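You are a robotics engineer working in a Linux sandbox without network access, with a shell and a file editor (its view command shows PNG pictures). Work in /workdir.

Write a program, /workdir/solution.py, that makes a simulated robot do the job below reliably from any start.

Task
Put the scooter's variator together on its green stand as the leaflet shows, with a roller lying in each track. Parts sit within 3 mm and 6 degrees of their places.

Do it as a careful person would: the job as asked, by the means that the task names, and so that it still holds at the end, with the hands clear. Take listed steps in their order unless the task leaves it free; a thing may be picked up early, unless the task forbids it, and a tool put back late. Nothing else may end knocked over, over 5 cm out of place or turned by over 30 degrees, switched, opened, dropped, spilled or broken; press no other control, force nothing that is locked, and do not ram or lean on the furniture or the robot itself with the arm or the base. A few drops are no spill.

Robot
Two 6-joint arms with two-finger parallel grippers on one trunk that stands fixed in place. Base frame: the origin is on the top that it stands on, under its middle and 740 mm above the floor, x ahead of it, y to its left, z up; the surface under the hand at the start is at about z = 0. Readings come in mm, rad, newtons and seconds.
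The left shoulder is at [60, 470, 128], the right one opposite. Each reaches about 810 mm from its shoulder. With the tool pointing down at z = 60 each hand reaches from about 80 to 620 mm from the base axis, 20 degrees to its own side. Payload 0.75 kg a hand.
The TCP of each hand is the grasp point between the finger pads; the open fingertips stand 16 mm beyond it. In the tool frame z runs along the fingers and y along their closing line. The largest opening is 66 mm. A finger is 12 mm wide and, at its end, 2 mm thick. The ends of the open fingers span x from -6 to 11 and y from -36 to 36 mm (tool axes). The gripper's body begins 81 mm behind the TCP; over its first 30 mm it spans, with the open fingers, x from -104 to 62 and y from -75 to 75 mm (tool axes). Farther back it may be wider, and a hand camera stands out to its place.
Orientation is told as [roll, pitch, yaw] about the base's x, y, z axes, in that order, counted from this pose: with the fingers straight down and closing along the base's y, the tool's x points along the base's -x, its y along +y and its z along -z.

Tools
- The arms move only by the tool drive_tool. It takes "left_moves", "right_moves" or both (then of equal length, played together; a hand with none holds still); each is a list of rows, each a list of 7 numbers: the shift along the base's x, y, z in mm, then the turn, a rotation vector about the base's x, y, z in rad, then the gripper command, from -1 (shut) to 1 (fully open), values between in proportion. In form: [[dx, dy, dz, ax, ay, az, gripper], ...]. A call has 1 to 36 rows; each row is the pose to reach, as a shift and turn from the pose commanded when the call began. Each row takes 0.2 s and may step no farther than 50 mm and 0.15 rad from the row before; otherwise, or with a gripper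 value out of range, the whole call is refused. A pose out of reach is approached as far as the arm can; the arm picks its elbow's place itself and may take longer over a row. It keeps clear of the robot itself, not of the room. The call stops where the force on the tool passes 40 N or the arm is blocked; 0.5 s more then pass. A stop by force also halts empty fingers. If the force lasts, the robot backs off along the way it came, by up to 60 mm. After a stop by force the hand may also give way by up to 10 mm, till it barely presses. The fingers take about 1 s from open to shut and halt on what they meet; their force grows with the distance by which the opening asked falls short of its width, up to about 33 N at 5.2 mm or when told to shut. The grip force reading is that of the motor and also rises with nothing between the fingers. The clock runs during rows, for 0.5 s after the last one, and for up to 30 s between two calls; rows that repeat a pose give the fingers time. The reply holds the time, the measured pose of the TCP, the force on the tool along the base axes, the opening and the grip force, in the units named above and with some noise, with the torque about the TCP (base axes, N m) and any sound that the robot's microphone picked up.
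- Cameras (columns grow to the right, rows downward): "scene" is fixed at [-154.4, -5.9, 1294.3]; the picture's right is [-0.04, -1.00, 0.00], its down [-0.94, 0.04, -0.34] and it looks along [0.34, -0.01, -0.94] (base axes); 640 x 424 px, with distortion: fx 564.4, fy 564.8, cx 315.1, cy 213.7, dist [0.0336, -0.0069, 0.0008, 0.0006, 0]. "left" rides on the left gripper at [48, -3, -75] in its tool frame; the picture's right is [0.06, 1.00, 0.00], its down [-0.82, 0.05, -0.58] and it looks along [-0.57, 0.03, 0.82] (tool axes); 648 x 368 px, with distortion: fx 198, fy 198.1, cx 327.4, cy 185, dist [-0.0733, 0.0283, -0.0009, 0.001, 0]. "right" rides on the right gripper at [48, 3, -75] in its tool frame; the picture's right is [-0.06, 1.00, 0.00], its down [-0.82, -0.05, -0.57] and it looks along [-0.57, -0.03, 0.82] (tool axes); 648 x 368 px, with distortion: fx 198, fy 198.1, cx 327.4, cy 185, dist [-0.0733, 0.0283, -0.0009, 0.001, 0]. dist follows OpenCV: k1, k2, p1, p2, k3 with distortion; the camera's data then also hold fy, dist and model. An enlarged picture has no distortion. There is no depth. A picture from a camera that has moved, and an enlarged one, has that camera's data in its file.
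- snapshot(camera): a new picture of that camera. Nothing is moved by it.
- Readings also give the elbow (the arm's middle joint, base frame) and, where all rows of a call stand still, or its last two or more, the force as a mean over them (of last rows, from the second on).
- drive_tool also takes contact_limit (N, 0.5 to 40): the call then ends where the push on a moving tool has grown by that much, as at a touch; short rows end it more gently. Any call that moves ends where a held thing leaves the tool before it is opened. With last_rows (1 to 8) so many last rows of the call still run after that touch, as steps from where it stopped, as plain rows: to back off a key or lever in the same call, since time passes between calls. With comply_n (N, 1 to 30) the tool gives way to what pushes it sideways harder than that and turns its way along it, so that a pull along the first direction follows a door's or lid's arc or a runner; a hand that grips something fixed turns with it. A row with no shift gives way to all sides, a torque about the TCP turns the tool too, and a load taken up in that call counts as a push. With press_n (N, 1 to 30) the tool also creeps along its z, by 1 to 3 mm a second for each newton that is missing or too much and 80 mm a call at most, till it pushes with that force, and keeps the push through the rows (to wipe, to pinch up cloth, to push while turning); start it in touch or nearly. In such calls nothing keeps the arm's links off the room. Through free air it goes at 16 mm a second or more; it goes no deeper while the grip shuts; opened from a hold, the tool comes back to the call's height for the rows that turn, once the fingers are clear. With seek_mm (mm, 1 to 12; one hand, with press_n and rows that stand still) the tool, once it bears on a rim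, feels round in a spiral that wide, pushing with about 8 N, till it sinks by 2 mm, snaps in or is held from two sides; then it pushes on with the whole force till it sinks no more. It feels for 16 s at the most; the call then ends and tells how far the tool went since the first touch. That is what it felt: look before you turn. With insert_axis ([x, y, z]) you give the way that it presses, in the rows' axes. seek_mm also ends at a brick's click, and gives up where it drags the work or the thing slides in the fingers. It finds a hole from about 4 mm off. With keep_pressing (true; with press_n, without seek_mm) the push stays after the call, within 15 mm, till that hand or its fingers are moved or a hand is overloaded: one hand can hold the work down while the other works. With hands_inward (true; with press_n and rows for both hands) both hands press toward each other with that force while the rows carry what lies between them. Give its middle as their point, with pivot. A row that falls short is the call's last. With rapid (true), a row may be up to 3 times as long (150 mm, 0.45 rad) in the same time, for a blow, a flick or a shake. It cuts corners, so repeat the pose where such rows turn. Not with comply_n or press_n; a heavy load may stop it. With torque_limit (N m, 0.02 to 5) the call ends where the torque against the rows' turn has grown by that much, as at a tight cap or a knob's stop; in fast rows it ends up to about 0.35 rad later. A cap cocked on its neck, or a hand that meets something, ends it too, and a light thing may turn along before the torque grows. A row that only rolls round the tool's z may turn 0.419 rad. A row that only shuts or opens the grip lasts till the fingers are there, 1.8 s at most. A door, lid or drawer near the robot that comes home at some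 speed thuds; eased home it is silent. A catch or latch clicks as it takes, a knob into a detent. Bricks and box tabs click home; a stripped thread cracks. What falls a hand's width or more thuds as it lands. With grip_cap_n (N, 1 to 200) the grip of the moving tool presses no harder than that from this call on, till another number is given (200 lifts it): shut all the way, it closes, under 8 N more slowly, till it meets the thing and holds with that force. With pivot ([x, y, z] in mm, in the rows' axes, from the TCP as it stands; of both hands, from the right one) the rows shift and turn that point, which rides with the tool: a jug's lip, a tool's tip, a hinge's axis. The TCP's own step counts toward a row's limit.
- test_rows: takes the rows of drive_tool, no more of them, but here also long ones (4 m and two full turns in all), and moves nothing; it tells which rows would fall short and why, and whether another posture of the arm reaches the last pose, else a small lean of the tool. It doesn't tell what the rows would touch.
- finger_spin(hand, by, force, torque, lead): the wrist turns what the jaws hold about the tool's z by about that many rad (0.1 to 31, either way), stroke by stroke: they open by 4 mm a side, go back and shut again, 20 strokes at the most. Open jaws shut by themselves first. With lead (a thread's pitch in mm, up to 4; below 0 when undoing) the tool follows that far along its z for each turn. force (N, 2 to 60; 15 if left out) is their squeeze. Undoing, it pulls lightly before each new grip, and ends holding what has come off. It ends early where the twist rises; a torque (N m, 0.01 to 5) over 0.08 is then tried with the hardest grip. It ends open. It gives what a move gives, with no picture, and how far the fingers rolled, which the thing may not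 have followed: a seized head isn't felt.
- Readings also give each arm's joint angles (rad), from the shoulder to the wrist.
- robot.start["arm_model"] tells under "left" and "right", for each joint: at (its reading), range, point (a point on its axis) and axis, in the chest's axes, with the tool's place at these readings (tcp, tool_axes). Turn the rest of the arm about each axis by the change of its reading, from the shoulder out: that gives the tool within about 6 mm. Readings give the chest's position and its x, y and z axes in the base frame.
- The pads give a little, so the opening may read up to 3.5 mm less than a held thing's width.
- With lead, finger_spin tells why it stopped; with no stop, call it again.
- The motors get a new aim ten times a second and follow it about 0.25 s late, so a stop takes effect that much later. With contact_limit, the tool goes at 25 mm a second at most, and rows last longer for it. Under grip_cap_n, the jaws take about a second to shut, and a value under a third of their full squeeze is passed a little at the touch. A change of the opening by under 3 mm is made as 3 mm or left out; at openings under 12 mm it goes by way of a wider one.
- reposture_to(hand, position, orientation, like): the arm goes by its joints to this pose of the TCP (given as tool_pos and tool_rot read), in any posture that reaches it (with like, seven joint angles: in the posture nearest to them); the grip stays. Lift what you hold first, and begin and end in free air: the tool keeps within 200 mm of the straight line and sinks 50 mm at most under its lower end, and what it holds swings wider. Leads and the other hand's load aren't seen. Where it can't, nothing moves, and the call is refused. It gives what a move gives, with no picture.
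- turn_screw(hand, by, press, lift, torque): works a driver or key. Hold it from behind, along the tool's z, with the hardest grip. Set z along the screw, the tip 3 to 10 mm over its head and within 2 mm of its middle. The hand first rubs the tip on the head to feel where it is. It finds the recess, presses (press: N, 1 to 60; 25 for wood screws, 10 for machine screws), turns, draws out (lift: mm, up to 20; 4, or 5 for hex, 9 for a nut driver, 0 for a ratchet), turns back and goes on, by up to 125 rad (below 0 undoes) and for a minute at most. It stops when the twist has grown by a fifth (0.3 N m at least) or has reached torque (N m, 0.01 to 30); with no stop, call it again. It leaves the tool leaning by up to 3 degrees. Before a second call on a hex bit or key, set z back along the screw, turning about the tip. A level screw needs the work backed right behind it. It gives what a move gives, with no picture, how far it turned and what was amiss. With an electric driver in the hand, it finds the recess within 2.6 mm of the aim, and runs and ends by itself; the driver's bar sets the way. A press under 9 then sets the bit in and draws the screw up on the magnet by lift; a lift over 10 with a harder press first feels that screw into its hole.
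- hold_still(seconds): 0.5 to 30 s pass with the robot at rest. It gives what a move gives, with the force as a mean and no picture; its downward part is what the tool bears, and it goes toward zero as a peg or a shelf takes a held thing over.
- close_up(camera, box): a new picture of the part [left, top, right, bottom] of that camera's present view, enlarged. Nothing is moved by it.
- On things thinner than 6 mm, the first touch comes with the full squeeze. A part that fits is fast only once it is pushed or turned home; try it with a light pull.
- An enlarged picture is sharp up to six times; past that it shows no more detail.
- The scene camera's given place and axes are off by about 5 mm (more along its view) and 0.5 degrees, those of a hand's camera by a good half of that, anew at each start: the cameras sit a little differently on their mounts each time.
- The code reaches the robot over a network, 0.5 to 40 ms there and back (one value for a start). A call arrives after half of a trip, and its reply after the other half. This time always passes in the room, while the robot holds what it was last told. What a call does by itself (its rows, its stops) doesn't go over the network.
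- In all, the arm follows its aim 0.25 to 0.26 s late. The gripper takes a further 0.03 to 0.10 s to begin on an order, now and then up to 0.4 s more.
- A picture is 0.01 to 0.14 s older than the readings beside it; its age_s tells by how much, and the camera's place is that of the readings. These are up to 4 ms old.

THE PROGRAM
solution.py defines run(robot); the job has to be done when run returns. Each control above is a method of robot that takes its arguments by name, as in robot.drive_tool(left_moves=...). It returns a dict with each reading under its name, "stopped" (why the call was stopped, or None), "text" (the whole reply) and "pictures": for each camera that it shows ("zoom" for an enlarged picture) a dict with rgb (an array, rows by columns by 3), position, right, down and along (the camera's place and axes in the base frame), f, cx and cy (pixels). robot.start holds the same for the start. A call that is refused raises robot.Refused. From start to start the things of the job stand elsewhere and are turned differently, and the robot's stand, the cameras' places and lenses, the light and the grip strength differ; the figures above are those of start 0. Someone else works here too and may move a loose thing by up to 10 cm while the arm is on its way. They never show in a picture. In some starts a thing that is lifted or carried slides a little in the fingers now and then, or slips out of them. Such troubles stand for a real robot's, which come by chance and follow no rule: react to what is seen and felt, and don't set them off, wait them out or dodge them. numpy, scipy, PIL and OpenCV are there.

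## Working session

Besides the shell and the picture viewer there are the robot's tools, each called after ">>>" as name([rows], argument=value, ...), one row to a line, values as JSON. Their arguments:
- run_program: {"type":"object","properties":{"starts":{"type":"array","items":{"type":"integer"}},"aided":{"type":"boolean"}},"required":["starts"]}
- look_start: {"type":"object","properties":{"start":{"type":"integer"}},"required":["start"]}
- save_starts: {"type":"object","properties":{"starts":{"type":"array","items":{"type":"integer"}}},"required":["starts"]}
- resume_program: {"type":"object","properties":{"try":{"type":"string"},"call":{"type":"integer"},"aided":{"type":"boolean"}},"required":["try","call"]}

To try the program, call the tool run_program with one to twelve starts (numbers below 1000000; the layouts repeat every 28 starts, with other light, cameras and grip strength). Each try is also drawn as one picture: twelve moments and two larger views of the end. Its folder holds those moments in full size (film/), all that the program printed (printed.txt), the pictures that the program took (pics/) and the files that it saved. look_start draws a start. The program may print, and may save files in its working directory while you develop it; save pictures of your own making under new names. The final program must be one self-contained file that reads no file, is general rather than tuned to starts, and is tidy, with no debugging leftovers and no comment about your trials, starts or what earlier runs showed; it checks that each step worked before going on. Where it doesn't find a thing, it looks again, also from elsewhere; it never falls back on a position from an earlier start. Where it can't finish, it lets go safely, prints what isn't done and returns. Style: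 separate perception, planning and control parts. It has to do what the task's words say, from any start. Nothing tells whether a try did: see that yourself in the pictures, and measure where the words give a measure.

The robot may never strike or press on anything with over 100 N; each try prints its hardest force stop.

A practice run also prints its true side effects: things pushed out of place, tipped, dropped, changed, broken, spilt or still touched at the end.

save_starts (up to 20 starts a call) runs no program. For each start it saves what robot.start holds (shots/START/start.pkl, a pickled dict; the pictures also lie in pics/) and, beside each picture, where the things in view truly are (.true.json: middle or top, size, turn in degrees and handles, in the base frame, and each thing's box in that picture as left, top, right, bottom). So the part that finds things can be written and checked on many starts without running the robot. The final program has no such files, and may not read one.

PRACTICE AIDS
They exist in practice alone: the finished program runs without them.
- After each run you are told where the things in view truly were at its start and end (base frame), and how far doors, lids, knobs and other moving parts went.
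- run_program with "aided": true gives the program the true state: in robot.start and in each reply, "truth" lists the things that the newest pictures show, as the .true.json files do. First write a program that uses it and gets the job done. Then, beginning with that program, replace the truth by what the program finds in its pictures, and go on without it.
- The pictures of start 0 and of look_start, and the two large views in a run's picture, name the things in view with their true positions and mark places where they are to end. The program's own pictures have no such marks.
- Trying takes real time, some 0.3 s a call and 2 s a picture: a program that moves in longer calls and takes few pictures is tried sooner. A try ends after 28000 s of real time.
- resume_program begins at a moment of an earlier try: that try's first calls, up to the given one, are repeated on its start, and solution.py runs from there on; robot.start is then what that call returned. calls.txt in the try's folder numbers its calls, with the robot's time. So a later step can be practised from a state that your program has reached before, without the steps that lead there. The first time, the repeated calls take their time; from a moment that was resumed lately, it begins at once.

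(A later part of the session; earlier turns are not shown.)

```bash
cd /workdir && cat src/j_job.py
```

```text
# ----------------------------------------------------------------------------------------------
# Control: getting about and looking
# ----------------------------------------------------------------------------------------------

# Where to look for the pulley, in the robot's frame.
PULLEY_QUARTERS = ([300, -130, 0], [260, -20, 0], [340, -230, 0], [280, 80, 0])
# Looks at the pulley: distance, yaw, slant.
SIGHTS = {'right': ((220, 70, 30), (200, 150, 10), (200, -60, 10)), 'left': ((330, -70, 40), (360, -92, 52))}
# Looks into the pulley: distance, yaw, slant.
INSPECTIONS = ((135, 50, 0), (135, 140, 12), (135, -30, 12))
# Looks over the work top: arm, target in the robot's frame, distance, yaw, slant.
OUTLOOKS = ([(0, (280, y, 0), 340, 90, slant) for y, slant in ((-30, 15), (-200, 5), (-370, 0))]
            + [(1, (280, y, 0), 340, -90, slant) for y, slant in ((130, 5), (290, 0))])
FURTHER_OUTLOOKS = [(int(y > 0), (x, y, 0), 280, yaw, slant) for y in (-320, -180, -40, 100, 240, 380)
                    for x, yaw, slant in ((430, 0, 25), (130, -110 * np.sign(y), 20))]


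class Scout:
    """Moves the arms clear of all things, and keeps the scene up to date with what their cameras show."""

    def __init__(self, robot):
        self.robot, self.calibration, self.scene = robot, Calibration(robot.start), Scene()
        self.arms = [Arm(robot, side, self.calibration) for side in SIDES]
        self.busy, self.letdowns, self.pulley_lost = None, [], False

    def terrain(self, without=None):
        return Terrain(self.calibration.base, self.scene, without)

    def way(self, arm, goal, opening=0.):
        way = route(arm, self.terrain(), arm.hand(), goal, max(opening, arm.width), arm.load())
        if way is None:
            raise Trouble(f'there is no free way for the {arm.side} hand')
        return way

    def use(self, arm):
        """Gets the other arm out of the way."""
        other = self.busy
        if other not in (None, arm) and np.linalg.norm((other.hand() - other.rest())[:3, 3]) > 30:
            other.go(*self.way(other, other.rest(), other.opening))
        self.busy = arm

    def travel(self, arm, goal):
        """Takes the open hand to a pose in free air; tells whether it got there."""
        if arm.joints_for(goal) is None:
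            return False
        self.use(arm)
        try:
            way = self.way(arm, goal, FULL_OPENING if arm.hand()[2, 3] > 95 else 0)
            if not arm.accepts(*way):
                return False
            arm.go(*way)
            if arm.opening < FULL_OPENING:
                arm.grip(FULL_OPENING)
        except Trouble:
            arm.back_off()
            return False
        return True

    def get_bearings(self):
        """Finds the pulley and the fingers, and from those how the arms truly stand; then the parts."""
        right, left = self.arms
        left.jump(left.posture(left.rest()))
        for target in PULLEY_QUARTERS:
            right.jump(right.posture(vantage(right, target, 360, 0, 5)))
            overview, joints = right.look(), right.q
            if self.take_sighting(right, *self.spot_pulley(right, overview)):
                break
        else:
            raise Trouble('the pulley was not found')
        for arm in self.arms:
            for sight in SIGHTS[arm.side]:
                if self.travel(arm, vantage(arm, 50 * Z, *sight)):
                    view = arm.look(45 * Z, 70)
                    self.take_sighting(arm, view, find_pulley(view, np.eye(4)))
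                    arm.measure_fingers()
            if arm is right:
                overview.pose = right.camera(joints)
                self.scene.leaflet = find_leaflet(overview)
            self.survey([outlook for outlook in OUTLOOKS if self.arms[outlook[0]] is arm])

    def spot_pulley(self, arm, overview):
        """A closer view of the green stand that an overview shows, and the pulley's fit in it."""
        stand = find_stand(overview, self.calibration.base)
        view = arm.look(stand + 40 * Z, 100)
        return view, find_pulley(view, pose(point=stand), np.radians(np.arange(0, 360, 10)))

    def take_sighting(self, arm, view, fit):
        if is_pulley(fit):
            self.calibration.add(arm.side, arm.q, inv(fit.pose) @ view.pose)
        return is_pulley(fit)

    def follow_pulley(self, arm):
        """Notes where the pulley, which may have been shifted, stands now as seen from the hand."""
        pulley, middle = self.scene.pulley, 60 * Z
        view = arm.look(apply(pulley, middle), max([55] + [2 * RADII[part.kind] for part in arm.load()]))
        others = self.scene.bodies()[1:] + [(MESHES[part.kind], arm.hand() @ part.pose) for part in arm.load()]
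        fit = match(view, PULLEY, pulley, spread_of(1, 2), 0, others, middle)
        if fit.score < 0.65:
            wider = match(view, PULLEY, pulley, spread_of([1, 1, 5], 8), 15, others, middle,
                          reaches=(14, 10, 8, 6, 5, 4, 3, 3, 3))
            fit = max(fit, wider, key=lambda fit: fit.score)
        self.pulley_lost = not is_pulley(fit)
        if self.pulley_lost:
            raise Trouble('the pulley is not where it was')
        self.scene.pulley = levelled(fit.pose, middle)

    def seek_pulley(self):
        """Looks from high up for the pulley when it has been moved far."""
        arm, base = self.arms[0], self.calibration.base
        for target in [self.scene.pulley[:3, 3], *apply(base, PULLEY_QUARTERS)]:
            if self.travel(arm, vantage(arm, target, 330, 20, 5)):
                _, fit = self.spot_pulley(arm, arm.look())
                if is_pulley(fit):
                    self.scene.pulley, self.pulley_lost = levelled(fit.pose, 60 * Z), False
                    return
        raise Trouble('the pulley was not found again')

    def doubts(self, point):
        """How often a part was expected here in vain or gave trouble."""
        return sum(np.linalg.norm((point - other)[:2]) < 15 for other in self.letdowns)

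    def is_news(self, point):
        """Whether a part could lie here that is not known yet."""
        x, y, _ = apply(inv(self.calibration.base), point)
        known = any(np.linalg.norm((point - part.pose[:3, 3])[:2]) < RADII[part.kind] + 6 for part in self.scene.parts())
        return (x > -20 and abs(y) < 480 and np.hypot(x, y) > 50 and not known and self.doubts(point) < 4
                and not self.scene.on_leaflet(point) and not (self.scene.on_stand(point) and not self.letdowns))

    def scan(self, arm, target, radius):
        """Takes a closer look at each spot that may be a missing part."""
        scene = self.scene
        if scene.leaflet is None:
            scene.leaflet = find_leaflet(arm.look())
        wide = arm.look(target, radius)
        for kind in NEEDED:
            spots = [spot for spot in find_spots(wide, kind, target, 280) if self.is_news(spot)]
            for spot in spots[:NEEDED[kind] + 3]:
                kinds = [k for k in dict.fromkeys((kind, 'boss')) if k in scene.missing()]
                if kinds and self.is_news(spot):
                    view = arm.look(spot, RADII[kind] + 30)
                    part = next(filter(None, (recognise(view, k, spot, scene) for k in kinds)), None)
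                    if part and self.is_news(part.pose[:3, 3]) and not scene.is_in_line(part, view.pose[:3, 3]):
                        scene.loose.append(part)

    def survey(self, outlooks):
        """Looks for missing parts from one outlook after the other until none is missing."""
        for index, target, distance, yaw, slant in outlooks:
            arm, target = self.arms[index], apply(self.calibration.base, target)
            if self.scene.missing() and self.travel(arm, vantage(arm, target, distance, yaw, slant, 7)):
                self.scan(arm, target, 0.46 * distance)

    def search(self):
        """Looks for what is missing, first round the place where something last went wrong and in the pulley."""
        if self.letdowns:
            target = apply(inv(self.calibration.base), self.letdowns[-1]) * [1, 1, 0]
            index = int(target[1] > 0)
            yaw = np.degrees(heading(target - self.arms[index].chain.points[1]))
            self.survey([(index, target, 290, yaw + turn, 20) for turn in (0, 60)])
            self.search_pulley()
        self.survey(OUTLOOKS + FURTHER_OUTLOOKS)

    def look_into_pulley(self, sight):
        """Takes the seating hand to a sight of the pulley (None: where it is); tells whether it got there."""
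        arm = self.arms[0]
        there = sight is None or self.travel(arm, vantage(arm, apply(self.scene.pulley, 60 * Z), *sight))
        if there:
            self.follow_pulley(arm)
        return there

    def search_pulley(self):
        """Looks whether a missing part has fallen into a seat or lies astray in the pulley."""
        arm, scene = self.arms[0], self.scene
        for sight in INSPECTIONS:
            if scene.missing() and self.look_into_pulley(sight):
                for index in scene.vacant():
                    if SEATS[index].kind in scene.missing():
                        self.check_seat(index)
                for kind in scene.missing():
                    fits = [find_stray(arm.look(spot, RADII[kind] + 14), kind, spot, scene)
                            for spot in stray_spots(arm.look(apply(scene.pulley, 62 * Z), 55), kind, scene)]
                    fits = [fit for fit in fits if fit and self.doubts(fit.pose[:3, 3]) < 6]
                    if fits:
                        scene.loose.append(Part(kind, max(fits, key=evidence).pose))

    def check_seat(self, index):
        scene, seat = self.scene, self.scene.seat(index)
        scene.seated.discard(index)
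        if is_seated(self.arms[0].look(seat.pose[:3, 3], RADII[seat.kind] + 10), seat, scene.bodies()):
            scene.seated.add(index)

    def inspect(self, indices, sights):
        """Checks these seats from one sight after the other till all are seen filled."""
        for sight in sights:
            if indices and self.look_into_pulley(sight):
                for index in indices:
                    self.check_seat(index)
                indices = [index for index in indices if index not in self.scene.seated]
        if indices:
            self.letdowns.append(self.scene.pulley[:3, 3])
            raise Trouble(f'a {SEATS[indices[0]].kind} is not seen in its seat')


# ----------------------------------------------------------------------------------------------
# Control: the job, step by step
# ----------------------------------------------------------------------------------------------

# In the pulley the fingertips stay above `lowest_tips` and open by `spare`, clear of its bush, stops and ribs.
# A part has most play if it is aimed `outward` of its seat by so much, as it enters and as it ends.
Fitting = namedtuple('Fitting', 'lowest_tips spare outward')
FITTINGS = {'boss': Fitting(55.7, 4, (0, 0)), 'roller': Fitting(59.3, 2.4, (0.8, 0.8)),
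            'slide': Fitting(59.3, 3.5, (-0.7, 0.2)), 'plate': Fitting(66, 5, (0, 0)), 'collar': Fitting(74, 5, (0, 0))}


class Job(Scout):
    def choose_plan(self, part, seat, approved=None):
        """The best plan that the robot accepts, or has `approved` before, and the way to its start."""
        terrain = self.terrain()
        planner = Planner(self.arms, self.terrain(part), part, max(self.doubts(part.pose[:3, 3]) - 1, 0))
        for plan in islice(planner.plans(seat), 60):
            arm, hand, load = plan.arm, plan.grasp.hand, [Part(part.kind, inv(plan.grasp.hand) @ part.pose)]
            onward = route(arm, planner.terrain, raised(hand, HOVER + 10), raised(plan.hover, 12), plan.grasp.width, load)
            if onward:
                self.use(arm)
                way = route(arm, terrain, arm.hand(), raised(drawn_back(hand, HOVER), 12), plan.grasp.opening + 8)
                known = approved and approved.arm is arm and is_near(hand, approved.grasp.hand, 3, 0.1)
                if way and (known or arm.accepts(*way, hand)):
                    return plan, way
        self.scene.forget(part)
        raise Trouble(f'there is no way to take a {part.kind}')

    def reach_for(self, part, seat):
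        """Brings a hand over a part and looks at it from there; gives the part as seen and the plan for it."""
        last = None
        for _ in range(6):
            plan, way = self.choose_plan(part, seat, last)
            arm, hover, middle = plan.arm, drawn_back(plan.grasp.hand, HOVER), part.pose[:3, 3]
            if last and last.arm is arm and is_near(arm.hand(), hover, 12, 0.3):
                return part, plan
            arm.opening = plan.grasp.opening + 8
            arm.come_down(*way[:-1], hover)
            self.scene.forget(part)
            seen = find_again(arm.look(middle, RADII[part.kind] + 12), part, self.scene)
            if seen is None:
                raise Trouble(f'a {part.kind} is not where it was')
            part, last = seen, plan
            self.scene.loose.append(part)
        raise Trouble(f'a {part.kind} looks different each time')

    def pick(self, arm, part, grasp):
        arm.opening = grasp.opening
        arm.align(drawn_back(grasp.hand, HOVER), TIPS, 0.9)
        arm.touch_down(grasp.hand)
        if arm.height_over(grasp.hand, TIPS) > 3.5:
            raise Trouble(f'the fingers do not get round a {part.kind}')
        if np.linalg.norm(arm.miss(grasp.hand, TIPS, arm.q)[:2]) > 1.5:
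            arm.trim(grasp.hand, TIPS, arm.q)
        arm.grip(0)
        if not -4.5 < arm.width - grasp.width < 2.5:
            arm.grip(grasp.opening)
            raise Trouble(f'the fingers missed a {part.kind}')
        self.scene.forget(part)
        arm.held, arm.grasp = Part(part.kind, inv(grasp.hand) @ part.pose), grasp
        arm.lift(HOVER + 10)

    def carry(self, arm, hover):
        """Brings the held part to hover somewhere, and looks how it lies in the fingers there."""
        arm.come_down(*self.way(arm, raised(hover, 12))[:-1], hover)
        if not arm.look_at_held():
            raise Trouble(f'a {arm.held.kind} is not in the hand as it should be')

    def put_down(self, arm, release):
        arm.touch_down(raised(release, -0.5))
        self.scene.loose.append(arm.let_go(7))
        arm.lift(HOVER + 15)

    def take_aim(self, arm, index):
        """The hand's pose, turned much as it is, that seats the held part in the pulley as that is seen now."""
        self.follow_pulley(arm)
        return min(seatings(self.scene.seat(index), arm.held.pose),
                   key=lambda hand: np.linalg.norm(rotvec(inv(hand) @ arm.hand())))

    def push_home(self, arm, seat, release):
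        """Feeds the held part in and lowers it as far as the fingers may go; tells whether it got there."""
        lowest_tips, _, outward = FITTINGS[seat.kind]
        entering, ending = (shift(*by * seat.pose[:3, 0]) @ release for by in outward)
        nose = arm.held.pose[:3, 3] + 19 * Z * (seat.kind == 'boss')
        end = max(lowest_tips - release[2, 3], -0.5)
        entered = raised(entering, seat.entry - 6 if seat.entry - 9 > end else end)
        arm.align(raised(entering, seat.entry - 1.5), nose, 0.4, 6)
        arm.dip(entered, nose)
        if not arm.ease_in(entered, nose):
            return False
        if seat.entry - 9 > end:
            arm.lower(raised(ending, end), nose)
            arm.ease_in(raised(ending, end), nose)
        arm.look_at_held(self.scene.bodies())
        return lies_in(seat, arm.hand() @ arm.held.pose, max(end, 0) + 3.5, 9)

    def insert(self, arm, index):
        kind, _, entry = SEATS[index]
        release = self.take_aim(arm, index)
        for _ in range(4):
            arm.come_down(raised(release, entry + 4.5))
            if not arm.look_at_held():
                raise Trouble(f'the {kind} is not in the hand as it should be')
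            release = self.take_aim(arm, index)
            if self.push_home(arm, self.scene.seat(index), release):
                break
            arm.go(raised(arm.hand(), release[2, 3] + entry + 8 - arm.hand()[2, 3]), slow=100)
        else:
            raise Trouble(f'the {kind} does not go in')
        arm.let_go(FITTINGS[kind].spare)
        arm.go(raised(arm.hand(), 16), raised(arm.hand(), 40))
        self.inspect([index], (None, *INSPECTIONS))

    def advance(self, index):
        """Seats a part, or else turns one, brings it nearer or takes a stray one out of the pulley."""
        if self.pulley_lost:
            self.seek_pulley()
        self.search()
        if index in self.scene.seated:
            return
        seat = self.scene.seat(index)
        candidates = self.scene.strays() or [part for part in self.scene.loose if part.kind == seat.kind]
        if not candidates:
            self.letdowns = self.letdowns[-1:] or [self.scene.pulley[:3, 3]]
            raise Trouble(f'no loose {seat.kind} is in sight')
        part = min(candidates, key=lambda part: 100 * self.doubts(part.pose[:3, 3])
                   + np.linalg.norm((part.pose[:3, 3] - self.arms[0].shoulder())[:2]))
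        where = part.pose[:3, 3]
        self.letdowns.append(where)
        part, plan = self.reach_for(part, seat)
        self.pick(plan.arm, part, plan.grasp)
        self.letdowns = [point for point in self.letdowns if np.linalg.norm((point - where)[:2]) > 15]
        arm = plan.arm
        self.carry(arm, plan.hover)
        if plan.spot is None:
            self.insert(arm, index)
        else:
            self.put_down(arm, resting(*arm.held, arm.hand()[:3, :3], plan.spot))

    def recover(self):
        """Gets the busy hand empty and into free air."""
        arm = self.busy
        where = arm.hand()[:3, 3]
        arm.back_off()
        for part in self.scene.strays():
            self.scene.forget(part)
        if arm.held and arm.width < 5:
            self.letdowns.append(where)
            arm.held = None
        if arm.held:
            planner = Planner(self.arms, self.terrain(), Part(arm.held.kind, arm.hand() @ arm.held.pose))
            spots = planner.free_spots(arm, True) + planner.free_spots(arm, False)
            ends = (planner.set_down(arm, arm.held.pose, arm.grasp.lean, arm.grasp.opening, spots, drop) for drop in (0, 3, 8))
            release, _ = next(filter(None, ends), (None, None))
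            if release is None:
                raise Trouble(f'there is no place to set the {arm.held.kind} down')
            arm.come_down(*self.way(arm, raised(release, 22))[:-1], raised(release, 10))
            self.put_down(arm, release)

    def attempt(self, step, *arguments):
        """Runs a step; tells whether it worked."""
        try:
            step(*arguments)
        except (Trouble, self.robot.Refused) as trouble:
            print('Setback:', trouble)
            return False
        return True

    def assemble(self):
        """Fills the seats in the leaflet's order, and looks over all that the plate will hide before it goes on."""
        setbacks, inspected = [0] * len(SEATS), False
        for _ in range(90):
            index = min(self.scene.vacant(), default=None)
            if index is None or setbacks[index] > 8:
                return
            if SEATS[index].kind == 'plate' and not inspected and not self.pulley_lost:
                worked = inspected = self.attempt(self.inspect, range(index), INSPECTIONS)
            else:
                worked = self.attempt(self.advance, index)
            setbacks[index] += not worked
            if not worked and not any(self.attempt(self.recover) for _ in range(3)):
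                return

    def withdraw(self):
        """Lets go, low over whatever is beneath, of a part that is still held, and takes the hand away."""
        arm = self.busy
        if arm and arm.held:
            points = apply(arm.hand() @ arm.held.pose, MESHES[arm.held.kind].vertices)
            self.put_down(arm, raised(arm.hand(), -self.terrain().headroom(points, 2).min()))
        self.use(None)


def run(robot):
    job = Job(robot)
    if job.attempt(job.get_bearings):
        job.assemble()
    job.attempt(job.withdraw)
    undone = [SEATS[index].kind for index in job.scene.vacant()]
    print('Not done; still to be fitted: ' + ', '.join(undone) if undone else 'The variator is put together.')
```

```bash
cd /workdir && cat src/h_plans.py src/g_terrain.py
```

```text
# ----------------------------------------------------------------------------------------------
# Planning: grasps, places to set a part down, and ways. Poses are the hand's, in the pulley's frame.
# ----------------------------------------------------------------------------------------------

HOVER = 24.

# A plan takes a part by `grasp` and carries it to `hover`, over a free `spot` or else over the seat.
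Grasp = namedtuple('Grasp', 'hand width opening lean cost')
Plan = namedtuple('Plan', 'arm grasp hover spot')


def hand_axes(yaw, lean):
    """The hand pointing down, leaned so that its tips point along the yaw."""
    return rot_z(yaw) @ rot(-Y * lean) @ DOWN


def raised(place, by):
    return shift(z=by) @ place


def turns_left(kind, axes):
    """How many quarter turns a part lacks of lying as it will in the pulley."""
    upward = axes[2, 2]
    if kind == 'roller':
        return int(abs(upward) > 0.7)
    return int(abs(upward) < 0.7) + 2 * int(upward < -0.7 and kind in ('slide', 'plate'))


def stance(part):
    """Axes of the part as it lies: z up, and x along its own z unless that stands upright."""
    axes = part.pose[:3, :3]
    along = axes[:, 0 if abs(axes[2, 2]) > 0.7 else 2]
    if part.kind == 'slide' or abs(axes[2, 2]) > 0.7:
        k = np.argmax(np.abs(axes[2]))
        up = axes[:, k] * np.sign(axes[2, k])
    else:
        up = unit(Z - along * along[2])
    return np.c_[along, np.cross(up, along), up]


def grasps(part, for_seat):
    """The ways to take a part: those fit for seating it, or else all that hold it safely."""
    kind, frame, mesh = part.kind, stance(part), MESHES[part.kind]
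    standing = abs(part.pose[2, 2]) > 0.7
    yaws = range(0, 360, 15 if standing and kind != 'slide' else 90)
    leans = (0, 10, -10, 20, -20, 30, -30, 40, -40, 45, -45, 50, -50)
    depths = {'collar': (1,), 'plate': (2.3,), 'slide': (1.5, -1.5)}.get(kind, (3.5, 1))
    if for_seat:
        yaws = {'roller': (90, 270), 'slide': (0, 180)}.get(kind, yaws)
        leans = leans if kind == 'roller' else (0,)
        depths = {'boss': (-2.5,), 'roller': (-3,), 'slide': (-1,)}.get(kind, depths)
    anchors = [apply(part.pose, Z * 6.5 * (kind == 'plate'))]
    if kind == 'boss':
        anchors = [part.pose[:3, 3] + way * 9 for way in ([frame[:, 2]] if standing else [frame[:, 0], -frame[:, 0]])]
    for yaw, lean in product(np.radians(yaws), np.radians(leans)):
        axes = frame @ hand_axes(yaw, lean)
        width = 22.9 if kind == 'plate' else np.ptp(mesh.vertices @ (part.pose[:3, :3].T @ axes[:, 1]))
        safe_depths = depths if kind == 'slide' or abs(lean) > 0.5 else depths[:1]
        flat_faces = kind == 'slide' or abs(axes[:, 1] @ part.pose[:3, 2]) > 0.7
        play = (0, 3.5, -3.5, 6.5, -6.5) if not for_seat and (flat_faces or not standing) else (0,)
        for anchor, depth, aside, spare in product(anchors if width < 30 else [], safe_depths, play, (11, 6)):
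            cost = (abs(lean) + 0.5 * (spare < 8) + 0.3 * (kind == 'slide' and width > 11.6)
                    + 0.2 * depths.index(depth) + 0.1 * abs(aside))
            tips = anchor + depth * axes[:, 2] + aside * np.cross(axes[:, 1], frame[:, 2])
            yield Grasp(pose(axes, tips), width, width + spare, lean, cost)


def pinches(part):
    """The ways to take a part that lies anyhow: by any two opposite sides, towards their upper end."""
    axes, points = part.pose[:3, :3], MESHES[part.kind].vertices @ part.pose[:3, :3].T
    top = axes[:, 2] * np.copysign(1, axes[2, 2])
    upper = {'slide': 3 * Z, 'collar': 2 * top, 'roller': 4 * top, 'boss': 12 * top * top[2]}[part.kind]
    spins = np.radians(range(0, 360, 90 if part.kind == 'slide' else 10))
    lines = [(axes @ rot_z(spin) @ X, upper) for spin in spins] + [(way * top, 5 * Z) for way in (1, -1)]
    for (closing, anchor), lean, depth, spare in product(lines, np.radians(range(-30, 31, 15)), (6, 4, 2), (9, 6, 3.5)):
        width, ahead = np.ptp(points @ closing), rot(closing * lean) @ unit(closing * closing[2] - Z)
        if abs(closing[2]) < 0.65 and width < 30:
            hand = pose(np.c_[np.cross(closing, ahead), closing, ahead], part.pose[:3, 3] + anchor + depth * ahead)
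            yield Grasp(hand, width, width + spare, 0, angle_between(ahead, -Z) + 1 / depth + 2 / spare)


def drawn_back(hand, by):
    """The hand raised in the plane of its pads, so that they keep clear of what lies between them."""
    return shift(*by * unit(Z - hand[:3, 1] * hand[2, 1])) @ hand


def seatings(seat, held):
    """The poses of the hand that put a part, held in it at this pose, in its seat."""
    if seat.kind == 'roller':
        both = [hand_axes(heading(seat.pose[:, 0]) + flip, 0) for flip in (0, np.pi)]
        return [pose(axes, seat.pose[:3, 3] - axes @ held[:3, 3]) for axes in both]
    if held[2, 2] > 0:
        held = held @ UPSIDE_DOWN
    spins = SPINS.get(seat.kind, np.radians(range(0, 360, 30)))
    return [seat.pose @ pose(rot_z(spin)) @ inv(held) for spin in spins]


def strain(arm, hand):
    """How awkward a pose is to work at and to lift from; None if it is out of reach or the wrist too straight."""
    q, lifted = arm.joints_for(hand), arm.joints_for(raised(hand, HOVER + 15))
    if q is None or lifted is None or min(q[4], lifted[4]) < 0.4:
        return None
    return 0.04 * q[5] ** 2 + 0.1 * q[3] ** 2 + max(0.7 - q[4], 0) + max(1 - q[2], 0) + 0.05 * np.abs(q - arm.q).sum()


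class Planner:
    """Plans the next move of one part among the others; after `failures` with it, in other ways."""

    def __init__(self, arms, terrain, part, failures=0):
        self.arms, self.terrain, self.part, self.failures = arms, terrain, part, failures
        self.spots, self.astray = {}, on_pulley(part.pose[:3, 3])
        lowest = apply(part.pose, MESHES[part.kind].vertices)[:, 2].min()
        self.sunk = np.clip(min(terrain.height[terrain.cell(part.pose[:3, 3])], BOARD_TOP) - lowest, 0, 9)

    def has_room(self, hand, opening, least=0):
        points, rooms = hand_points(round(opening))
        return self.terrain.headroom(apply(hand, points), np.maximum(rooms, least)).min() > 0

    def reachable_grasps(self, arm, for_seat):
        options = pinches(self.part) if self.astray and self.part.kind != 'plate' else grasps(self.part, for_seat)
        rated = [(strain(arm, grasp.hand), grasp) for grasp in options
                 if self.has_room(drawn_back(grasp.hand, self.sunk + HOVER * self.astray), grasp.opening + 8 * self.astray)]
        whims = np.random.default_rng(self.failures).uniform(0, 0.5 * self.failures, len(rated))
        return sorted((grasp._replace(cost=grasp.cost + cost + whim + self.crowding(grasp))
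                       for (cost, grasp), whim in zip(rated, whims) if cost is not None), key=lambda grasp: grasp.cost)

    def crowding(self, grasp):
        """How tight a grasp is. In the pulley the fingers may have to brush past things."""
        if not self.astray:
            return 0.7 * (not self.has_room(raised(grasp.hand, self.sunk + 2.2), grasp.opening, 3))
        points = apply(grasp.hand, hand_points(round(grasp.opening))[0])
        return sum(weight * np.clip(-self.terrain.headroom(points, room), 0, 3).sum()
                   for room, weight in enumerate((0.15, 0.04, 0.02)))

    def plans(self, seat):
        """Plans that bring the part nearer to its seat, or out of the pulley if it is astray there; the best first."""
        lacking = 0 if self.astray else turns_left(self.part.kind, self.part.pose)
        direct = () if lacking or self.astray else islice(self.seating_plans(seat), 10)
        if self.failures < 2:
            yield from direct
        options = [(arm, grasp) for arm in self.arms for grasp in self.reachable_grasps(arm, False)]
        for turning, handy in ((True, True), (True, False), (False, True)) if lacking else ((False, True),):
            rated = [(grasp.cost + (grasp.lean - turn) ** 2 * turning + grasp.lean ** 2 * turning
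                      + 0.15 * self.arms.index(arm), turn, arm, grasp)
                     for arm, grasp in options for turn in ((-np.pi / 2, np.pi / 2) if turning else (0,))
                     if not turning or self.helps(grasp, turn, lacking)]
            for _, turn, arm, grasp in sorted(rated, key=lambda entry: entry[0]):
                spots = [spot for spot in self.free_spots(arm, handy)
                         if turning or np.linalg.norm(spot - self.part.pose[:3, 3]) > 50]
                end = self.set_down(arm, inv(grasp.hand) @ self.part.pose, grasp.lean - turn, grasp.opening, spots)
                if end:
                    yield Plan(arm, grasp, raised(end[0], 10), end[1])
        yield from direct

    def seating_plans(self, seat):
        arm, clear = self.arms[0], SHAFT_TOP + 12 - apply(seat.pose, MESHES[seat.kind].vertices)[:, 2].min()
        for grasp in self.reachable_grasps(arm, True):
            rated = [(strain(arm, raised(hand, seat.entry)), hand)
                     for hand in seatings(seat, inv(grasp.hand) @ self.part.pose)]
            rated = [entry for entry in rated if entry[0] is not None]
            if rated:
                yield Plan(arm, grasp, raised(min(rated, key=lambda entry: entry[0])[1], clear), None)

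    def helps(self, grasp, turn, lacking):
        """Whether this quarter turn about the closing line sets the part more nearly right, fingers on top."""
        after = pose(hand_axes(0, grasp.lean - turn)) @ inv(grasp.hand) @ self.part.pose
        return (abs(grasp.lean - turn) < 0.9 and turns_left(self.part.kind, after) < lacking
                and (self.part.kind != 'boss' or after[2, 3] < 0))

    def free_spots(self, arm, handy):
        """Bare places that this arm reaches, and the seating arm too if they are to be `handy`."""
        if (arm, handy) not in self.spots:
            shoulders = [a.shoulder() for a in ((arm, self.arms[0]) if handy else (arm,))]
            rated = []
            for x, y in product(range(130, 460, 12), range(-330, 330, 12)):
                spot = apply(arm.calibration.base, [x, y, 0])
                farthest = max(np.linalg.norm((spot - shoulder)[:2]) for shoulder in shoulders)
                floor = self.terrain.level_floor(spot, RADII[self.part.kind] + 8) if farthest < 560 else None
                if floor is not None:
                    crowded = sum(self.terrain.level_floor(spot, radius) is None for radius in (28, 36, 44))
                    cost = max(farthest - 500, 0) + 15 * crowded + 0.15 * np.linalg.norm(spot) + max(200 - x, 0)
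                    rated.append((cost, np.r_[spot[:2], floor]))
            self.spots[arm, handy] = [spot for _, spot in sorted(rated, key=lambda entry: entry[0])][:60]
        return self.spots[arm, handy]

    def trouble_ahead(self, place):
        """How awkward the seating arm will find it to stand the part up, if it is left lying on its side like this."""
        if abs(place[2, 2]) > 0.7 or self.part.kind == 'roller':
            return 0
        tops = [place[:3, 2]] if self.part.kind == 'slide' else [place[:3, 2], -place[:3, 2]]
        hands = [pose(hand_axes(heading(-way * top), way * 0.75), place[:3, 3]) for top in tops for way in (1, -1)]
        return min(filter(None, (strain(self.arms[0], hand) for hand in hands if self.has_room(raised(hand, 4), 23))), default=9)

    def set_down(self, arm, held, lean, opening, spots, drop=0.):
        """The hand's pose that sets the part down with this lean and the free spot for it, or None."""
        rated = []
        for spot in spots:
            for yaw in heading(spot - arm.shoulder()) + np.radians(range(0, 360, 30)):
                hand = resting(self.part.kind, held, hand_axes(yaw, lean), spot + drop * Z)
                cost = strain(arm, hand) if self.has_room(hand, opening) else None
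                if cost is not None:
                    rated.append((cost + self.trouble_ahead(hand @ held), hand, spot))
            if any(cost < 9 for cost, *_ in rated):
                break
        return min(rated, key=lambda entry: entry[0])[1:] if rated else None


def resting(kind, held, axes, spot):
    """The hand's pose, with about these axes, in which the held part rests squarely on a spot."""
    axes = swing(stance(Part(kind, pose(axes) @ held))[:, 2], Z) @ axes
    part = pose(axes) @ held
    lowest = apply(part, MESHES[kind].vertices)[:, 2].min()
    return pose(axes, spot - np.r_[part[:2, 3], lowest])


def route(arm, terrain, start, goal, opening, load=()):
    """Poses to pass on the way to a goal so that the hand and its load stay clear; None if there are none."""
    points = np.vstack([hand_points(opening)[0]] + [apply(part.pose, MESHES[part.kind].vertices[::3]) for part in load])

    def at_least(place, height):
        return raised(place, max(height - place[2, 3], 0))

    def is_clear(way):
        joints = [arm.q if np.allclose(place, arm.hand()) else arm.joints_for(place) for place in way]
        if any(q is None for q in joints):
            return False
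        path = np.array([joints[0]] + [q for a, b in zip(joints, joints[1:]) for q in arm.line(a, b)])
        hands = [arm.hand(a + (b - a) * t) for a, b in zip(path, path[1:]) for t in (0.3, 0.7, 1)]
        return all(terrain.headroom(apply(hand, points), len(ROOMS) - 1).min() > 4 for hand in hands)
    heights = sorted(product((0, 55, 75, 105, 140, 180), repeat=2), key=lambda pair: sum(pair) + abs(pair[0] - pair[1]) / 3)
    for vias in ([], [pose(end[:3, :3], arm.hub()) for end in (start, goal)]):
        tried = set()
        for pair in heights:
            first, last = at_least(start, pair[0]), at_least(goal, pair[1])
            if (first[2, 3], last[2, 3]) not in tried and is_clear([first, *vias, last]):
                return [first] * int(first[2, 3] > start[2, 3]) + [*vias, last] + [goal] * int(last[2, 3] > goal[2, 3])
            tried.add((first[2, 3], last[2, 3]))
    return None


def vantage(arm, target, distance, yaw, slant, off=10):
    """The hand's pose whose camera sees a target from this far and this slant, `off` degrees beside its tips' way."""
    yaw, slant, off = np.radians([yaw, slant, off])
    axes = hand_axes(yaw, slant - off)
    camera = np.asarray(target) - distance * hand_axes(yaw, slant)[:, 2]
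    return pose(axes, camera - axes @ inv(arm.hand_in_camera)[:3, 3])
# ----------------------------------------------------------------------------------------------
# Planning: the room that the hand needs and the room that there is
# ----------------------------------------------------------------------------------------------

ROOMS = np.array([0, 1, 2, 5, 10])


@cache
def hand_points(opening):
    """Points on the hand, in its own frame, and for each the index of the room that it needs."""
    points = [[x, side * (opening / 2 + y), -back]
              for back in (0, 3, 6, 10, 14, 19, 25, 32, 40, 49, 59, 70, 81) for side in (-1, 1)
              for x in np.linspace(-5 - 0.367 * back, 5 + 0.226 * back, 5) for y in (0.1 * back, 1.5 + 0.366 * back)]
    for backs, xs, ys in (((92, 127), (-25, 25), (-75, 75)), ((86, 125), (35, 62), (-24, 24)),
                          ((104, 145), (-107, -45), (-32, 32)), ((150, 220), (-40, 40), (-40, 40))):
        points += [[x, y, -back] for back in backs for x in np.linspace(*xs, 4) for y in np.linspace(*ys, 9)]
    points = np.array(points)
    return points, 2 + np.digitize(-points[:, 2], [22, 75])


class Terrain:
    """A map of how high things stand, one cell a millimetre, widened by each of the ROOMS."""

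    CORNER, SIZE = np.array([-480, -640]), (860, 1440)

    def __init__(self, base, scene, without=None):
        cells = np.moveaxis(np.indices(self.SIZE, np.float32), 0, -1) + self.CORNER.astype(np.float32)

        def distance(point):
            return np.hypot(cells[..., 0] - point[0], cells[..., 1] - point[1])
        height = (BOARD_TOP * on_board(cells)).astype(np.float32)
        for mesh, place in [(RAILS, np.eye(4)), *scene.bodies(without)]:
            height = np.maximum(height, self.tops(mesh, place))
        foot, half = (shift(165), 280) if scene.leaflet is None else (scene.leaflet, LEAFLET_WIDTH / 2 + 3)
        behind, beside = np.moveaxis((cells - foot[:2, 3]) @ foot[:2, :2], -1, 0)
        card = LEAFLET_SLOPE * (behind + 3) * (np.abs(beside) < half)
        to_mast = distance(base[:3, 3])
        mast = np.select([to_mast < 22, to_mast < 40, to_mast < 50], [2000, 115, 50])
        feet = [np.select([r < 70, r < 125], [200, 30]) for r in (distance(apply(base, [60, y, 0])) for y in (-470, 470))]
        self.height = np.max([height, card, mast, *feet], axis=0).astype(np.float32)
        self.widened = np.array([cv2.dilate(self.height, cv2.getStructuringElement(cv2.MORPH_ELLIPSE, (2 * r + 1,) * 2))
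                                 for r in ROOMS])

    def tops(self, mesh, place):
        corners = apply(place, mesh.vertices)[mesh.faces[mesh.normals @ place[2, :3] > 0.02]]
        height = np.zeros(self.SIZE, np.float32)
        for face in corners[np.argsort(corners[..., 2].max(1))]:
            cv2.fillConvexPoly(height, np.round(face[:, :2] - self.CORNER).astype(np.int32)[:, ::-1].copy(),
                               float(face[:, 2].max()))
        return height

    def cell(self, points):
        return tuple(np.clip(np.round(points[..., :2] - self.CORNER).astype(int), 0, np.array(self.SIZE) - 1).T)

    def headroom(self, points, rooms):
        """By how much each of these points clears what is under and beside it."""
        return points[:, 2] - self.widened[(rooms, *self.cell(points))] - 0.7 * ROOMS[rooms]

    def level_floor(self, point, radius):
        """The floor's height if it is flat and bare this far round a point, else None."""
        i, j = self.cell(point)
        patch = self.height[i - radius:i + radius + 1, j - radius:j + radius + 1]
        return float(patch.max()) if patch.size and np.ptp(patch) < 0.1 and patch.max() < BOARD_TOP + 1 else None
```

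```bash
cd /workdir && cat src/i_arm.py src/e_chain.py
```

```text
# ----------------------------------------------------------------------------------------------
# Control: one arm with soft, sticking joints, its fingers and its camera
# ----------------------------------------------------------------------------------------------

FULL_OPENING = 66.
BIAS_LIMITS = np.array([5, 15, 12, 6, 7, 6]) / 1000
SHOULDER, WRIST, TIPS = np.eye(6)[1], np.eye(6)[3:], np.zeros(3)


class Trouble(Exception):
    """A step did not work out."""


class Arm:
    """Moves the hand (origin midway between the fingertips) to true poses in the pulley's frame."""

    def __init__(self, robot, side, calibration):
        self.robot, self.side, self.calibration = robot, side, calibration
        self.chain = calibration.chains[side]
        self.hand_in_camera = inv(calibration.mounts[side]) @ shift(5, 0, 13)
        self.lens = View(robot.start['pictures'][side])
        self.opening, self.bias, self.finger_score = FULL_OPENING, np.zeros(6), 0.5
        self.held = self.grasp = None
        self.note(robot.start)
        self.command = self.q + self.resistance(self.q)[0]

    def note(self, reply):
        self.q, self.width = self.chain.joints_of(reply), reply[self.side + '_width']

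    def camera(self, q=None):
        return self.calibration.camera(self.side, self.q if q is None else q)

    def hand(self, q=None):
        return self.camera(q) @ self.hand_in_camera

    def shoulder(self):
        return apply(self.calibration.base, self.chain.points[1])

    def hub(self):
        """A point in free air from which the hand gets everywhere."""
        return apply(self.calibration.base, [260, np.sign(self.chain.points[1, 1]) * 130, 150])

    def rest(self):
        """Where the hand waits, out of the other's way."""
        return self.calibration.base @ pose(DOWN, [290, np.sign(self.chain.points[1, 1]) * 400, 220])

    def joints_for(self, hand, near=None):
        """The joint readings at which the hand truly has this pose; None if it is out of reach."""
        offsets = self.calibration.offsets[self.side]
        tool = inv(self.calibration.base) @ hand @ inv(self.calibration.mounts[self.side] @ self.hand_in_camera)
        q = self.chain.upright_posture(tool) if near is None else self.chain.solve(tool, near + offsets)
        return None if q is None else q - offsets

    def posture(self, hand):
        """The joint readings for a pose that has been planned, or that lies close by the hand."""
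        q = self.joints_for(hand)
        if q is None and np.linalg.norm((hand - self.hand())[:3, 3]) < 60:
            q = self.joints_for(hand, self.q)
        if q is None:
            raise Trouble(f"a pose is out of the {self.side} arm's reach")
        return q

    def resistance(self, q):
        """How far the command has to lead each joint: against its load, and against its friction."""
        levers = -self.chain.jacobian(q)[1][5] / 100
        load = np.array([0, 5.2, 0, 0, 0, 0]) - levers * [0, 5.2, 3.7, 6, 5.5, 0]
        friction = np.array([5.2, 0, 0, 3, 3.1, 6.5]) + np.abs(levers) * [0, 2.9, 3.05, 0, 0, 0]
        return load / 1000 + self.bias, friction / 1000

    def learn(self, lag):
        self.bias = np.clip(self.bias + lag, -BIAS_LIMITS, BIAS_LIMITS)

    def rows_for(self, commands):
        """Rows for drive_tool through these joint commands, none too long, each with its command."""
        rows, last = [], self.command
        for command in commands:
            step = pose_step(inv(self.chain.forward(last)) @ self.chain.forward(command))
            count = int(1 + max(np.linalg.norm(step[:3]) / 0.145, np.linalg.norm(step[3:]) / 48))
            rows += [last + (command - last) * k / count for k in range(1, count + 1)]
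            last = command
        return rows

    def moves_to(self, commands):
        origin, grip = self.chain.forward(self.command), float(np.clip(2 * self.opening / FULL_OPENING - 1, -1, 1))
        return {self.side + '_moves': [[*(tool[:3, 3] - origin[:3, 3]).tolist(), *rotvec(tool @ inv(origin)).tolist(), grip]
                                       for tool in map(self.chain.forward, commands)]}

    def send(self, commands):
        rows = self.rows_for(commands)
        for first in range(0, len(rows), 36):
            reply = self.robot.drive_tool(**self.moves_to(rows[first:first + 36]))
            self.note(reply)
            self.command = rows[first:first + 36][-1]
            if reply['stopped']:
                self.command = self.q + self.resistance(self.q)[0]
                raise Trouble(f"the {self.side} arm was stopped: {reply['stopped']}")

    def follow(self, path):
        """Runs through these joint readings, one a row, and leaves each joint at rest in its play."""
        commands, last, lead = [], self.q, np.zeros(6)
        for q in path:
            load, friction = self.resistance(q)
            if np.abs(q - last).max() > 1e-6:
                lead = np.clip((q - last) / 0.0005, -1, 1) * (np.abs(q - last) > 0.0002)
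            commands.append(q + load + lead * friction)
            last = q
        self.send(commands + [commands[-1], last + load])

    def line(self, start, goal, slow=0.):
        """Joint readings along a straight line between two sets of them; the last `slow` mm go slowly."""
        a, b = self.hand(start)[:3, 3], self.hand(goal)[:3, 3]
        length = max(np.linalg.norm(b - a), 1e-6)
        turn = 4 * max(np.linalg.norm(rotvec(inv(self.hand(q)) @ self.hand(q + (goal - start) / 4)))
                       for q in (start, (start + goal) / 2))
        share = max(1 - slow / length, 0)
        fast, gentle = int(np.ceil(share * max(length / 38, turn / 0.125))), int(np.ceil(min(slow, length) / 3))
        path = []
        for t in np.r_[np.linspace(0, share, fast + 1)[1:], np.linspace(share, 1, gentle + 1)[1:]]:
            between = start + (goal - start) * t
            q = self.joints_for(pose(self.hand(between)[:3, :3], a + (b - a) * t), between)
            path.append(between if q is None or np.abs(q - between).max() > 0.7 else q)
        return path

    def path_through(self, goals, slow=0.):
        path = [self.q]
        for k, goal in enumerate(goals, 1):
            q = self.posture(goal)
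            path += self.line(path[-1], q, slow if k == len(goals) else 0) + [q] * (k < len(goals))
        return path[1:]

    def accepts(self, *goals):
        """Whether the robot will let the hand pass through these poses."""
        path = self.path_through(goals)[::-1]
        reply = self.robot.test_rows(**self.moves_to(path[::len(path) // 36 + 1][::-1]))
        return not any('fall short' in key for key in reply)

    def go(self, *goals, slow=0.):
        """Moves along straight lines through these poses."""
        self.follow(self.path_through(goals, slow))
        if np.linalg.norm(self.hand()[:3, 3] - goals[-1][:3, 3]) > 20:
            raise Trouble(f'the {self.side} hand did not get where it should')

    def come_down(self, *goals):
        """Ends a way with a slow descent in free air, and learns from it how far the joints sag."""
        above = raised(goals[-1], 12)
        self.go(*goals[:-1], above, goals[-1], slow=13)
        aim = self.posture(goals[-1])
        moved = np.abs(aim - self.posture(above)) > 0.006
        self.learn(0.5 * (aim - self.q) * moved)

    def height_over(self, goal, point):
        return (apply(self.hand(), point) - apply(goal, point))[2]

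    def dipped(self, by):
        """The joint readings once the shoulder alone has lowered the hand by this much."""
        return self.q + SHOULDER * 0.01 * by / (self.hand() - self.hand(self.q + 0.01 * SHOULDER))[2, 3]

    def miss(self, goal, point, q):
        """How far a point that rides with the hand is from plumb over its place, and the turn lacking (mm at 30 mm)."""
        hand = self.hand(q)
        return np.r_[(apply(goal, point) - apply(hand, point))[:2], 30 * rotvec(goal @ inv(hand))[2]]

    def wrist_step(self, goal, point, q):
        """The change of the wrist's joints, which stick least, that makes up for the miss at these readings."""
        miss = self.miss(goal, point, q)
        slopes = np.array([miss - self.miss(goal, point, q + 1e-4 * joint) for joint in WRIST]) / 1e-4
        return np.linalg.solve(slopes @ slopes.T + 20 * np.eye(3), slopes @ miss) @ WRIST

    def sway(self, q, swing, pace, count):
        """Sways the wrist ever less widely about these readings, which frees it, and a part, from friction."""
        load, friction = self.resistance(q)
        middle = q + load + SHOULDER * friction * (q[1] > self.q[1] + 0.001)
        offsets = [(1 - k / count) * np.sign(np.cos(k * pace + np.radians([-45, 45, 135]))) for k in range(count + 1)]
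        self.send([middle + swing * (offset * [0.8, 1, 1.2]) @ WRIST for offset in offsets] + [q + load])

    def trim(self, goal, point, q):
        aim = self.q + self.wrist_step(goal, point, q)
        self.sway(aim, 0.017, np.pi, 10)
        self.learn(0.3 * np.clip(aim - self.q, -0.004, 0.004) * WRIST.sum(0))

    def align(self, goal, point, tolerance, over=0.):
        """Sets the hand `over` a goal so that a point that rides with it gets there by the shoulder alone."""
        for attempt in range(10):
            height = self.height_over(goal, point)
            q = self.dipped(height * (over > 0))
            tilt, miss = angle_between(self.hand()[:3, 2], goal[:3, 2]), self.miss(goal, point, q)
            if np.linalg.norm(miss[:2]) > 4 or tilt > 0.04 or (over and not -3 < height - over < 5):
                self.come_down(raised(goal, over))
            elif np.linalg.norm(miss) > tolerance * (1 + attempt / 4):
                self.trim(goal, point, q)
            else:
                return
        raise Trouble(f'the {self.side} hand does not settle where it should')

    def dip(self, goal, point):
        """Lowers a point that rides with the hand by the shoulder alone, so that no other joint jerks it aside."""
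        height = self.height_over(goal, point)
        self.follow(np.linspace(self.q, self.dipped(height), int(abs(height) / 2.5) + 2)[1:])

    def lower(self, goal, point):
        """Takes a point that rides with the hand slowly to its place, turning only in the arm's own plane."""
        axis = self.calibration.base[:3, :3] @ self.chain.frames(self.q)[2][1]
        hand = turned(self.hand(), rot(axis * (axis @ rotvec(goal @ inv(self.hand())))))
        self.go(shift(*(apply(goal, point) - apply(hand, point))) @ hand, slow=100)

    def touch_down(self, goal):
        """Lowers the fingertips to a goal, urging them on if friction holds them a little short of it."""
        self.lower(goal, TIPS)
        short = self.height_over(goal, TIPS)
        if 1.8 < short < 8:
            self.dip(raised(goal, -min(0.6 * short, 2.5)), TIPS)

    def ease_in(self, goal, point):
        """Presses lightly and sways while a held part stands on an edge short of its goal; tells whether it is there."""
        for swing in (0.018, 0.027):
            height = self.height_over(goal, point)
            if height > 1.8:
                q = self.dipped(min(height, 4))
                self.sway(q + self.wrist_step(goal, point, self.dipped(1)), swing, np.pi / 2, 16)
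                if 3.5 < self.height_over(goal, point) < height - 2:
                    self.lower(goal, point)
        return self.height_over(goal, point) < 1.8

    def lift(self, by):
        """Raises the hand by this much, or as nearly as the arm reaches."""
        goals = (raised(self.hand(), share * by) for share in (1, 0.7, 0.4))
        goal = next((goal for goal in goals if self.joints_for(goal) is not None), None)
        if goal is not None:
            self.go(goal)

    def jump(self, q):
        """Goes to these joint readings in free air by the robot's own way, which also makes the command known."""
        q = q + self.resistance(q)[0]
        tool = self.chain.forward(q)
        angles = Rotation.from_matrix(tool[:3, :3] @ DOWN).as_euler('xyz')
        reply = self.robot.reposture_to(hand=self.side, position=tool[:3, 3].tolist(),
                                        orientation=angles.tolist(), like=np.insert(q, 2, 0).tolist())
        self.note(reply)
        self.command = q

    def back_off(self):
        """Gets the hand up into free air and the command known again."""
        if self.hand()[2, 3] < 125:
            self.lift(35)
        self.bias = np.zeros(6)
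        self.jump(self.q)

    def load(self):
        return [self.held] if self.held else []

    def let_go(self, spare):
        """Opens the fingers by this much; gives the part where it is left."""
        part, self.held = Part(self.held.kind, self.hand() @ self.held.pose), None
        self.grip(self.grasp.width + spare)
        return part

    def grip(self, opening):
        self.opening = opening
        self.send([self.command])

    def look(self, point=None, radius=None):
        """An enlarged picture that shows `radius` mm round a point, or else the whole view."""
        camera, size = self.camera(), self.lens.size
        if point is None:
            picture = self.robot.snapshot(camera=self.side)['pictures'][self.side]
        else:
            seen = apply(inv(camera), point)
            half = size / size[1] * np.clip(radius * self.lens.f[1] / max(seen[2], 1), size[1] / 12, size[1] / 2)
            middle = np.clip(self.lens.project(seen), half, size - half)
            box = np.round(np.r_[middle - half, middle + half]).astype(int).tolist()
            picture = self.robot.close_up(camera=self.side, box=box)['pictures']['zoom']
        view = View(picture)
        view.pose, view.covers = camera, [(finger_mesh(self.width), self.hand_in_camera)]
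        return view

    def measure_fingers(self):
        if self.finger_score < 0.9:
            fit = find_fingers(self.look(self.hand()[:3, 3], 33), self.hand_in_camera, self.width)
            if fit.score > self.finger_score:
                self.hand_in_camera, self.finger_score = fit.pose, fit.score

    def look_at_held(self, others=()):
        """Notes how the part lies in the fingers now; tells whether it was seen there."""
        kind, expected = self.held
        for radius in (6, 15) * (self.width > 5):
            view = self.look(apply(self.hand(), expected[:3, 3]), RADII[kind] + radius)
            place = find_held(view, kind, self.hand(), expected, others, radius)
            if place is not None:
                self.held = Part(kind, place)
                return True
        return False
# ----------------------------------------------------------------------------------------------
# Kinematics
# ----------------------------------------------------------------------------------------------

SIDES = ('right', 'left')
JOINTS = [0, 1, 3, 4, 5, 6]
DOWN = np.diag([-1., 1., -1.])


def read_pose(reply, side):
    matrix = Rotation.from_euler('xyz', reply[side + '_tool_rot']).as_matrix() @ DOWN
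    return pose(matrix, reply[side + '_tool_pos'])


class Chain:
    """One arm's six joints, from the robot's own model of them."""

    def __init__(self, start, side):
        model = start['arm_model'][side]
        chest = shift(*start['chest position'])
        self.side = side
        self.at, self.limits = np.array(model['at'])[JOINTS], np.array(model['range'])[JOINTS]
        self.points, self.axes = apply(chest, model['point'])[JOINTS], unit(np.array(model['axis'])[JOINTS])
        self.tool = chest @ pose(orthonormal(np.transpose(model['tool_axes'])), model['tcp'])
        self.wrist = inv(self.tool) @ np.r_[self.points[4], 1]
        self.crosses = np.array([np.cross(np.eye(3), axis) for axis in self.axes])

    def frames(self, q):
        """The tool's pose, and a point on each joint's axis with that axis."""
        angles = (q - self.at)[:, None, None]
        turns = np.eye(3) + np.sin(angles) * self.crosses + (1 - np.cos(angles)) * self.crosses @ self.crosses
        matrix, origin, points, axes = np.eye(3), np.zeros(3), np.empty((6, 3)), np.empty((6, 3))
        for j, turn in enumerate(turns):
            points[j], axes[j] = matrix @ self.points[j] + origin, matrix @ self.axes[j]
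            matrix = matrix @ turn
            origin = points[j] - matrix @ self.points[j]
        return pose(matrix, origin) @ self.tool, points, axes

    def forward(self, q):
        return self.frames(q)[0]

    def jacobian(self, q, offset=np.eye(4)):
        """The pose `offset` on the tool, and how it turns (first three rows) and shifts with each joint."""
        tool, points, axes = self.frames(q)
        place = tool @ offset
        return place, np.r_[axes.T, np.cross(axes, place[:3, 3] - points).T]

    def solve(self, goal, q):
        """The joints for a tool pose, in the posture of q; None where there are none."""
        for _ in range(30):
            place, jacobian = self.jacobian(q)
            step = np.linalg.solve(jacobian, np.r_[rotvec(goal @ inv(place)), goal[:3, 3] - place[:3, 3]])
            size = np.abs(step).max()
            q = q + step * min(1, 0.5 / max(size, 1e-9))
            if size < 1e-4:
                return q
        return None

    def upright_posture(self, goal):
        """The joints for a tool pose with the elbow up, the wrist bent and all well within their ranges; else None."""
        wrist = goal @ self.wrist
        offset = wrist[:3] - self.points[1]
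        upper, fore = np.linalg.norm(np.diff(self.points[[1, 2, 4]], axis=0), axis=1)
        if not 0.3 < np.linalg.norm(offset) / (upper + fore) < 0.975:
            return None
        azimuth = heading(offset)
        q = self.solve(goal, np.array([azimuth, 0.3, 1.3, 0, 1.5, wrap(azimuth - heading(goal[:, 1]) + np.pi / 2)]))
        if q is None:
            return None
        q = wrap(q)
        return q if q[4] > 0.1 and np.all((q > self.limits[:, 0] + 0.12) & (q < self.limits[:, 1] - 0.12)) else None

    def joints_of(self, reply):
        """The joint readings, sharpened by the finer reading of the tool's place."""
        q = np.array(reply[self.side + '_joint angles'])[JOINTS]
        read, (place, jacobian) = read_pose(reply, self.side), self.jacobian(q)
        weighted = jacobian.T * np.repeat([1 / 0.0007 ** 2, 1 / 0.12 ** 2], 3)
        error = np.r_[rotvec(read @ inv(place)), read[:3, 3] - place[:3, 3]]
        return q + np.linalg.solve(weighted @ jacobian + np.eye(6) / 0.0006 ** 2, weighted @ error)
```

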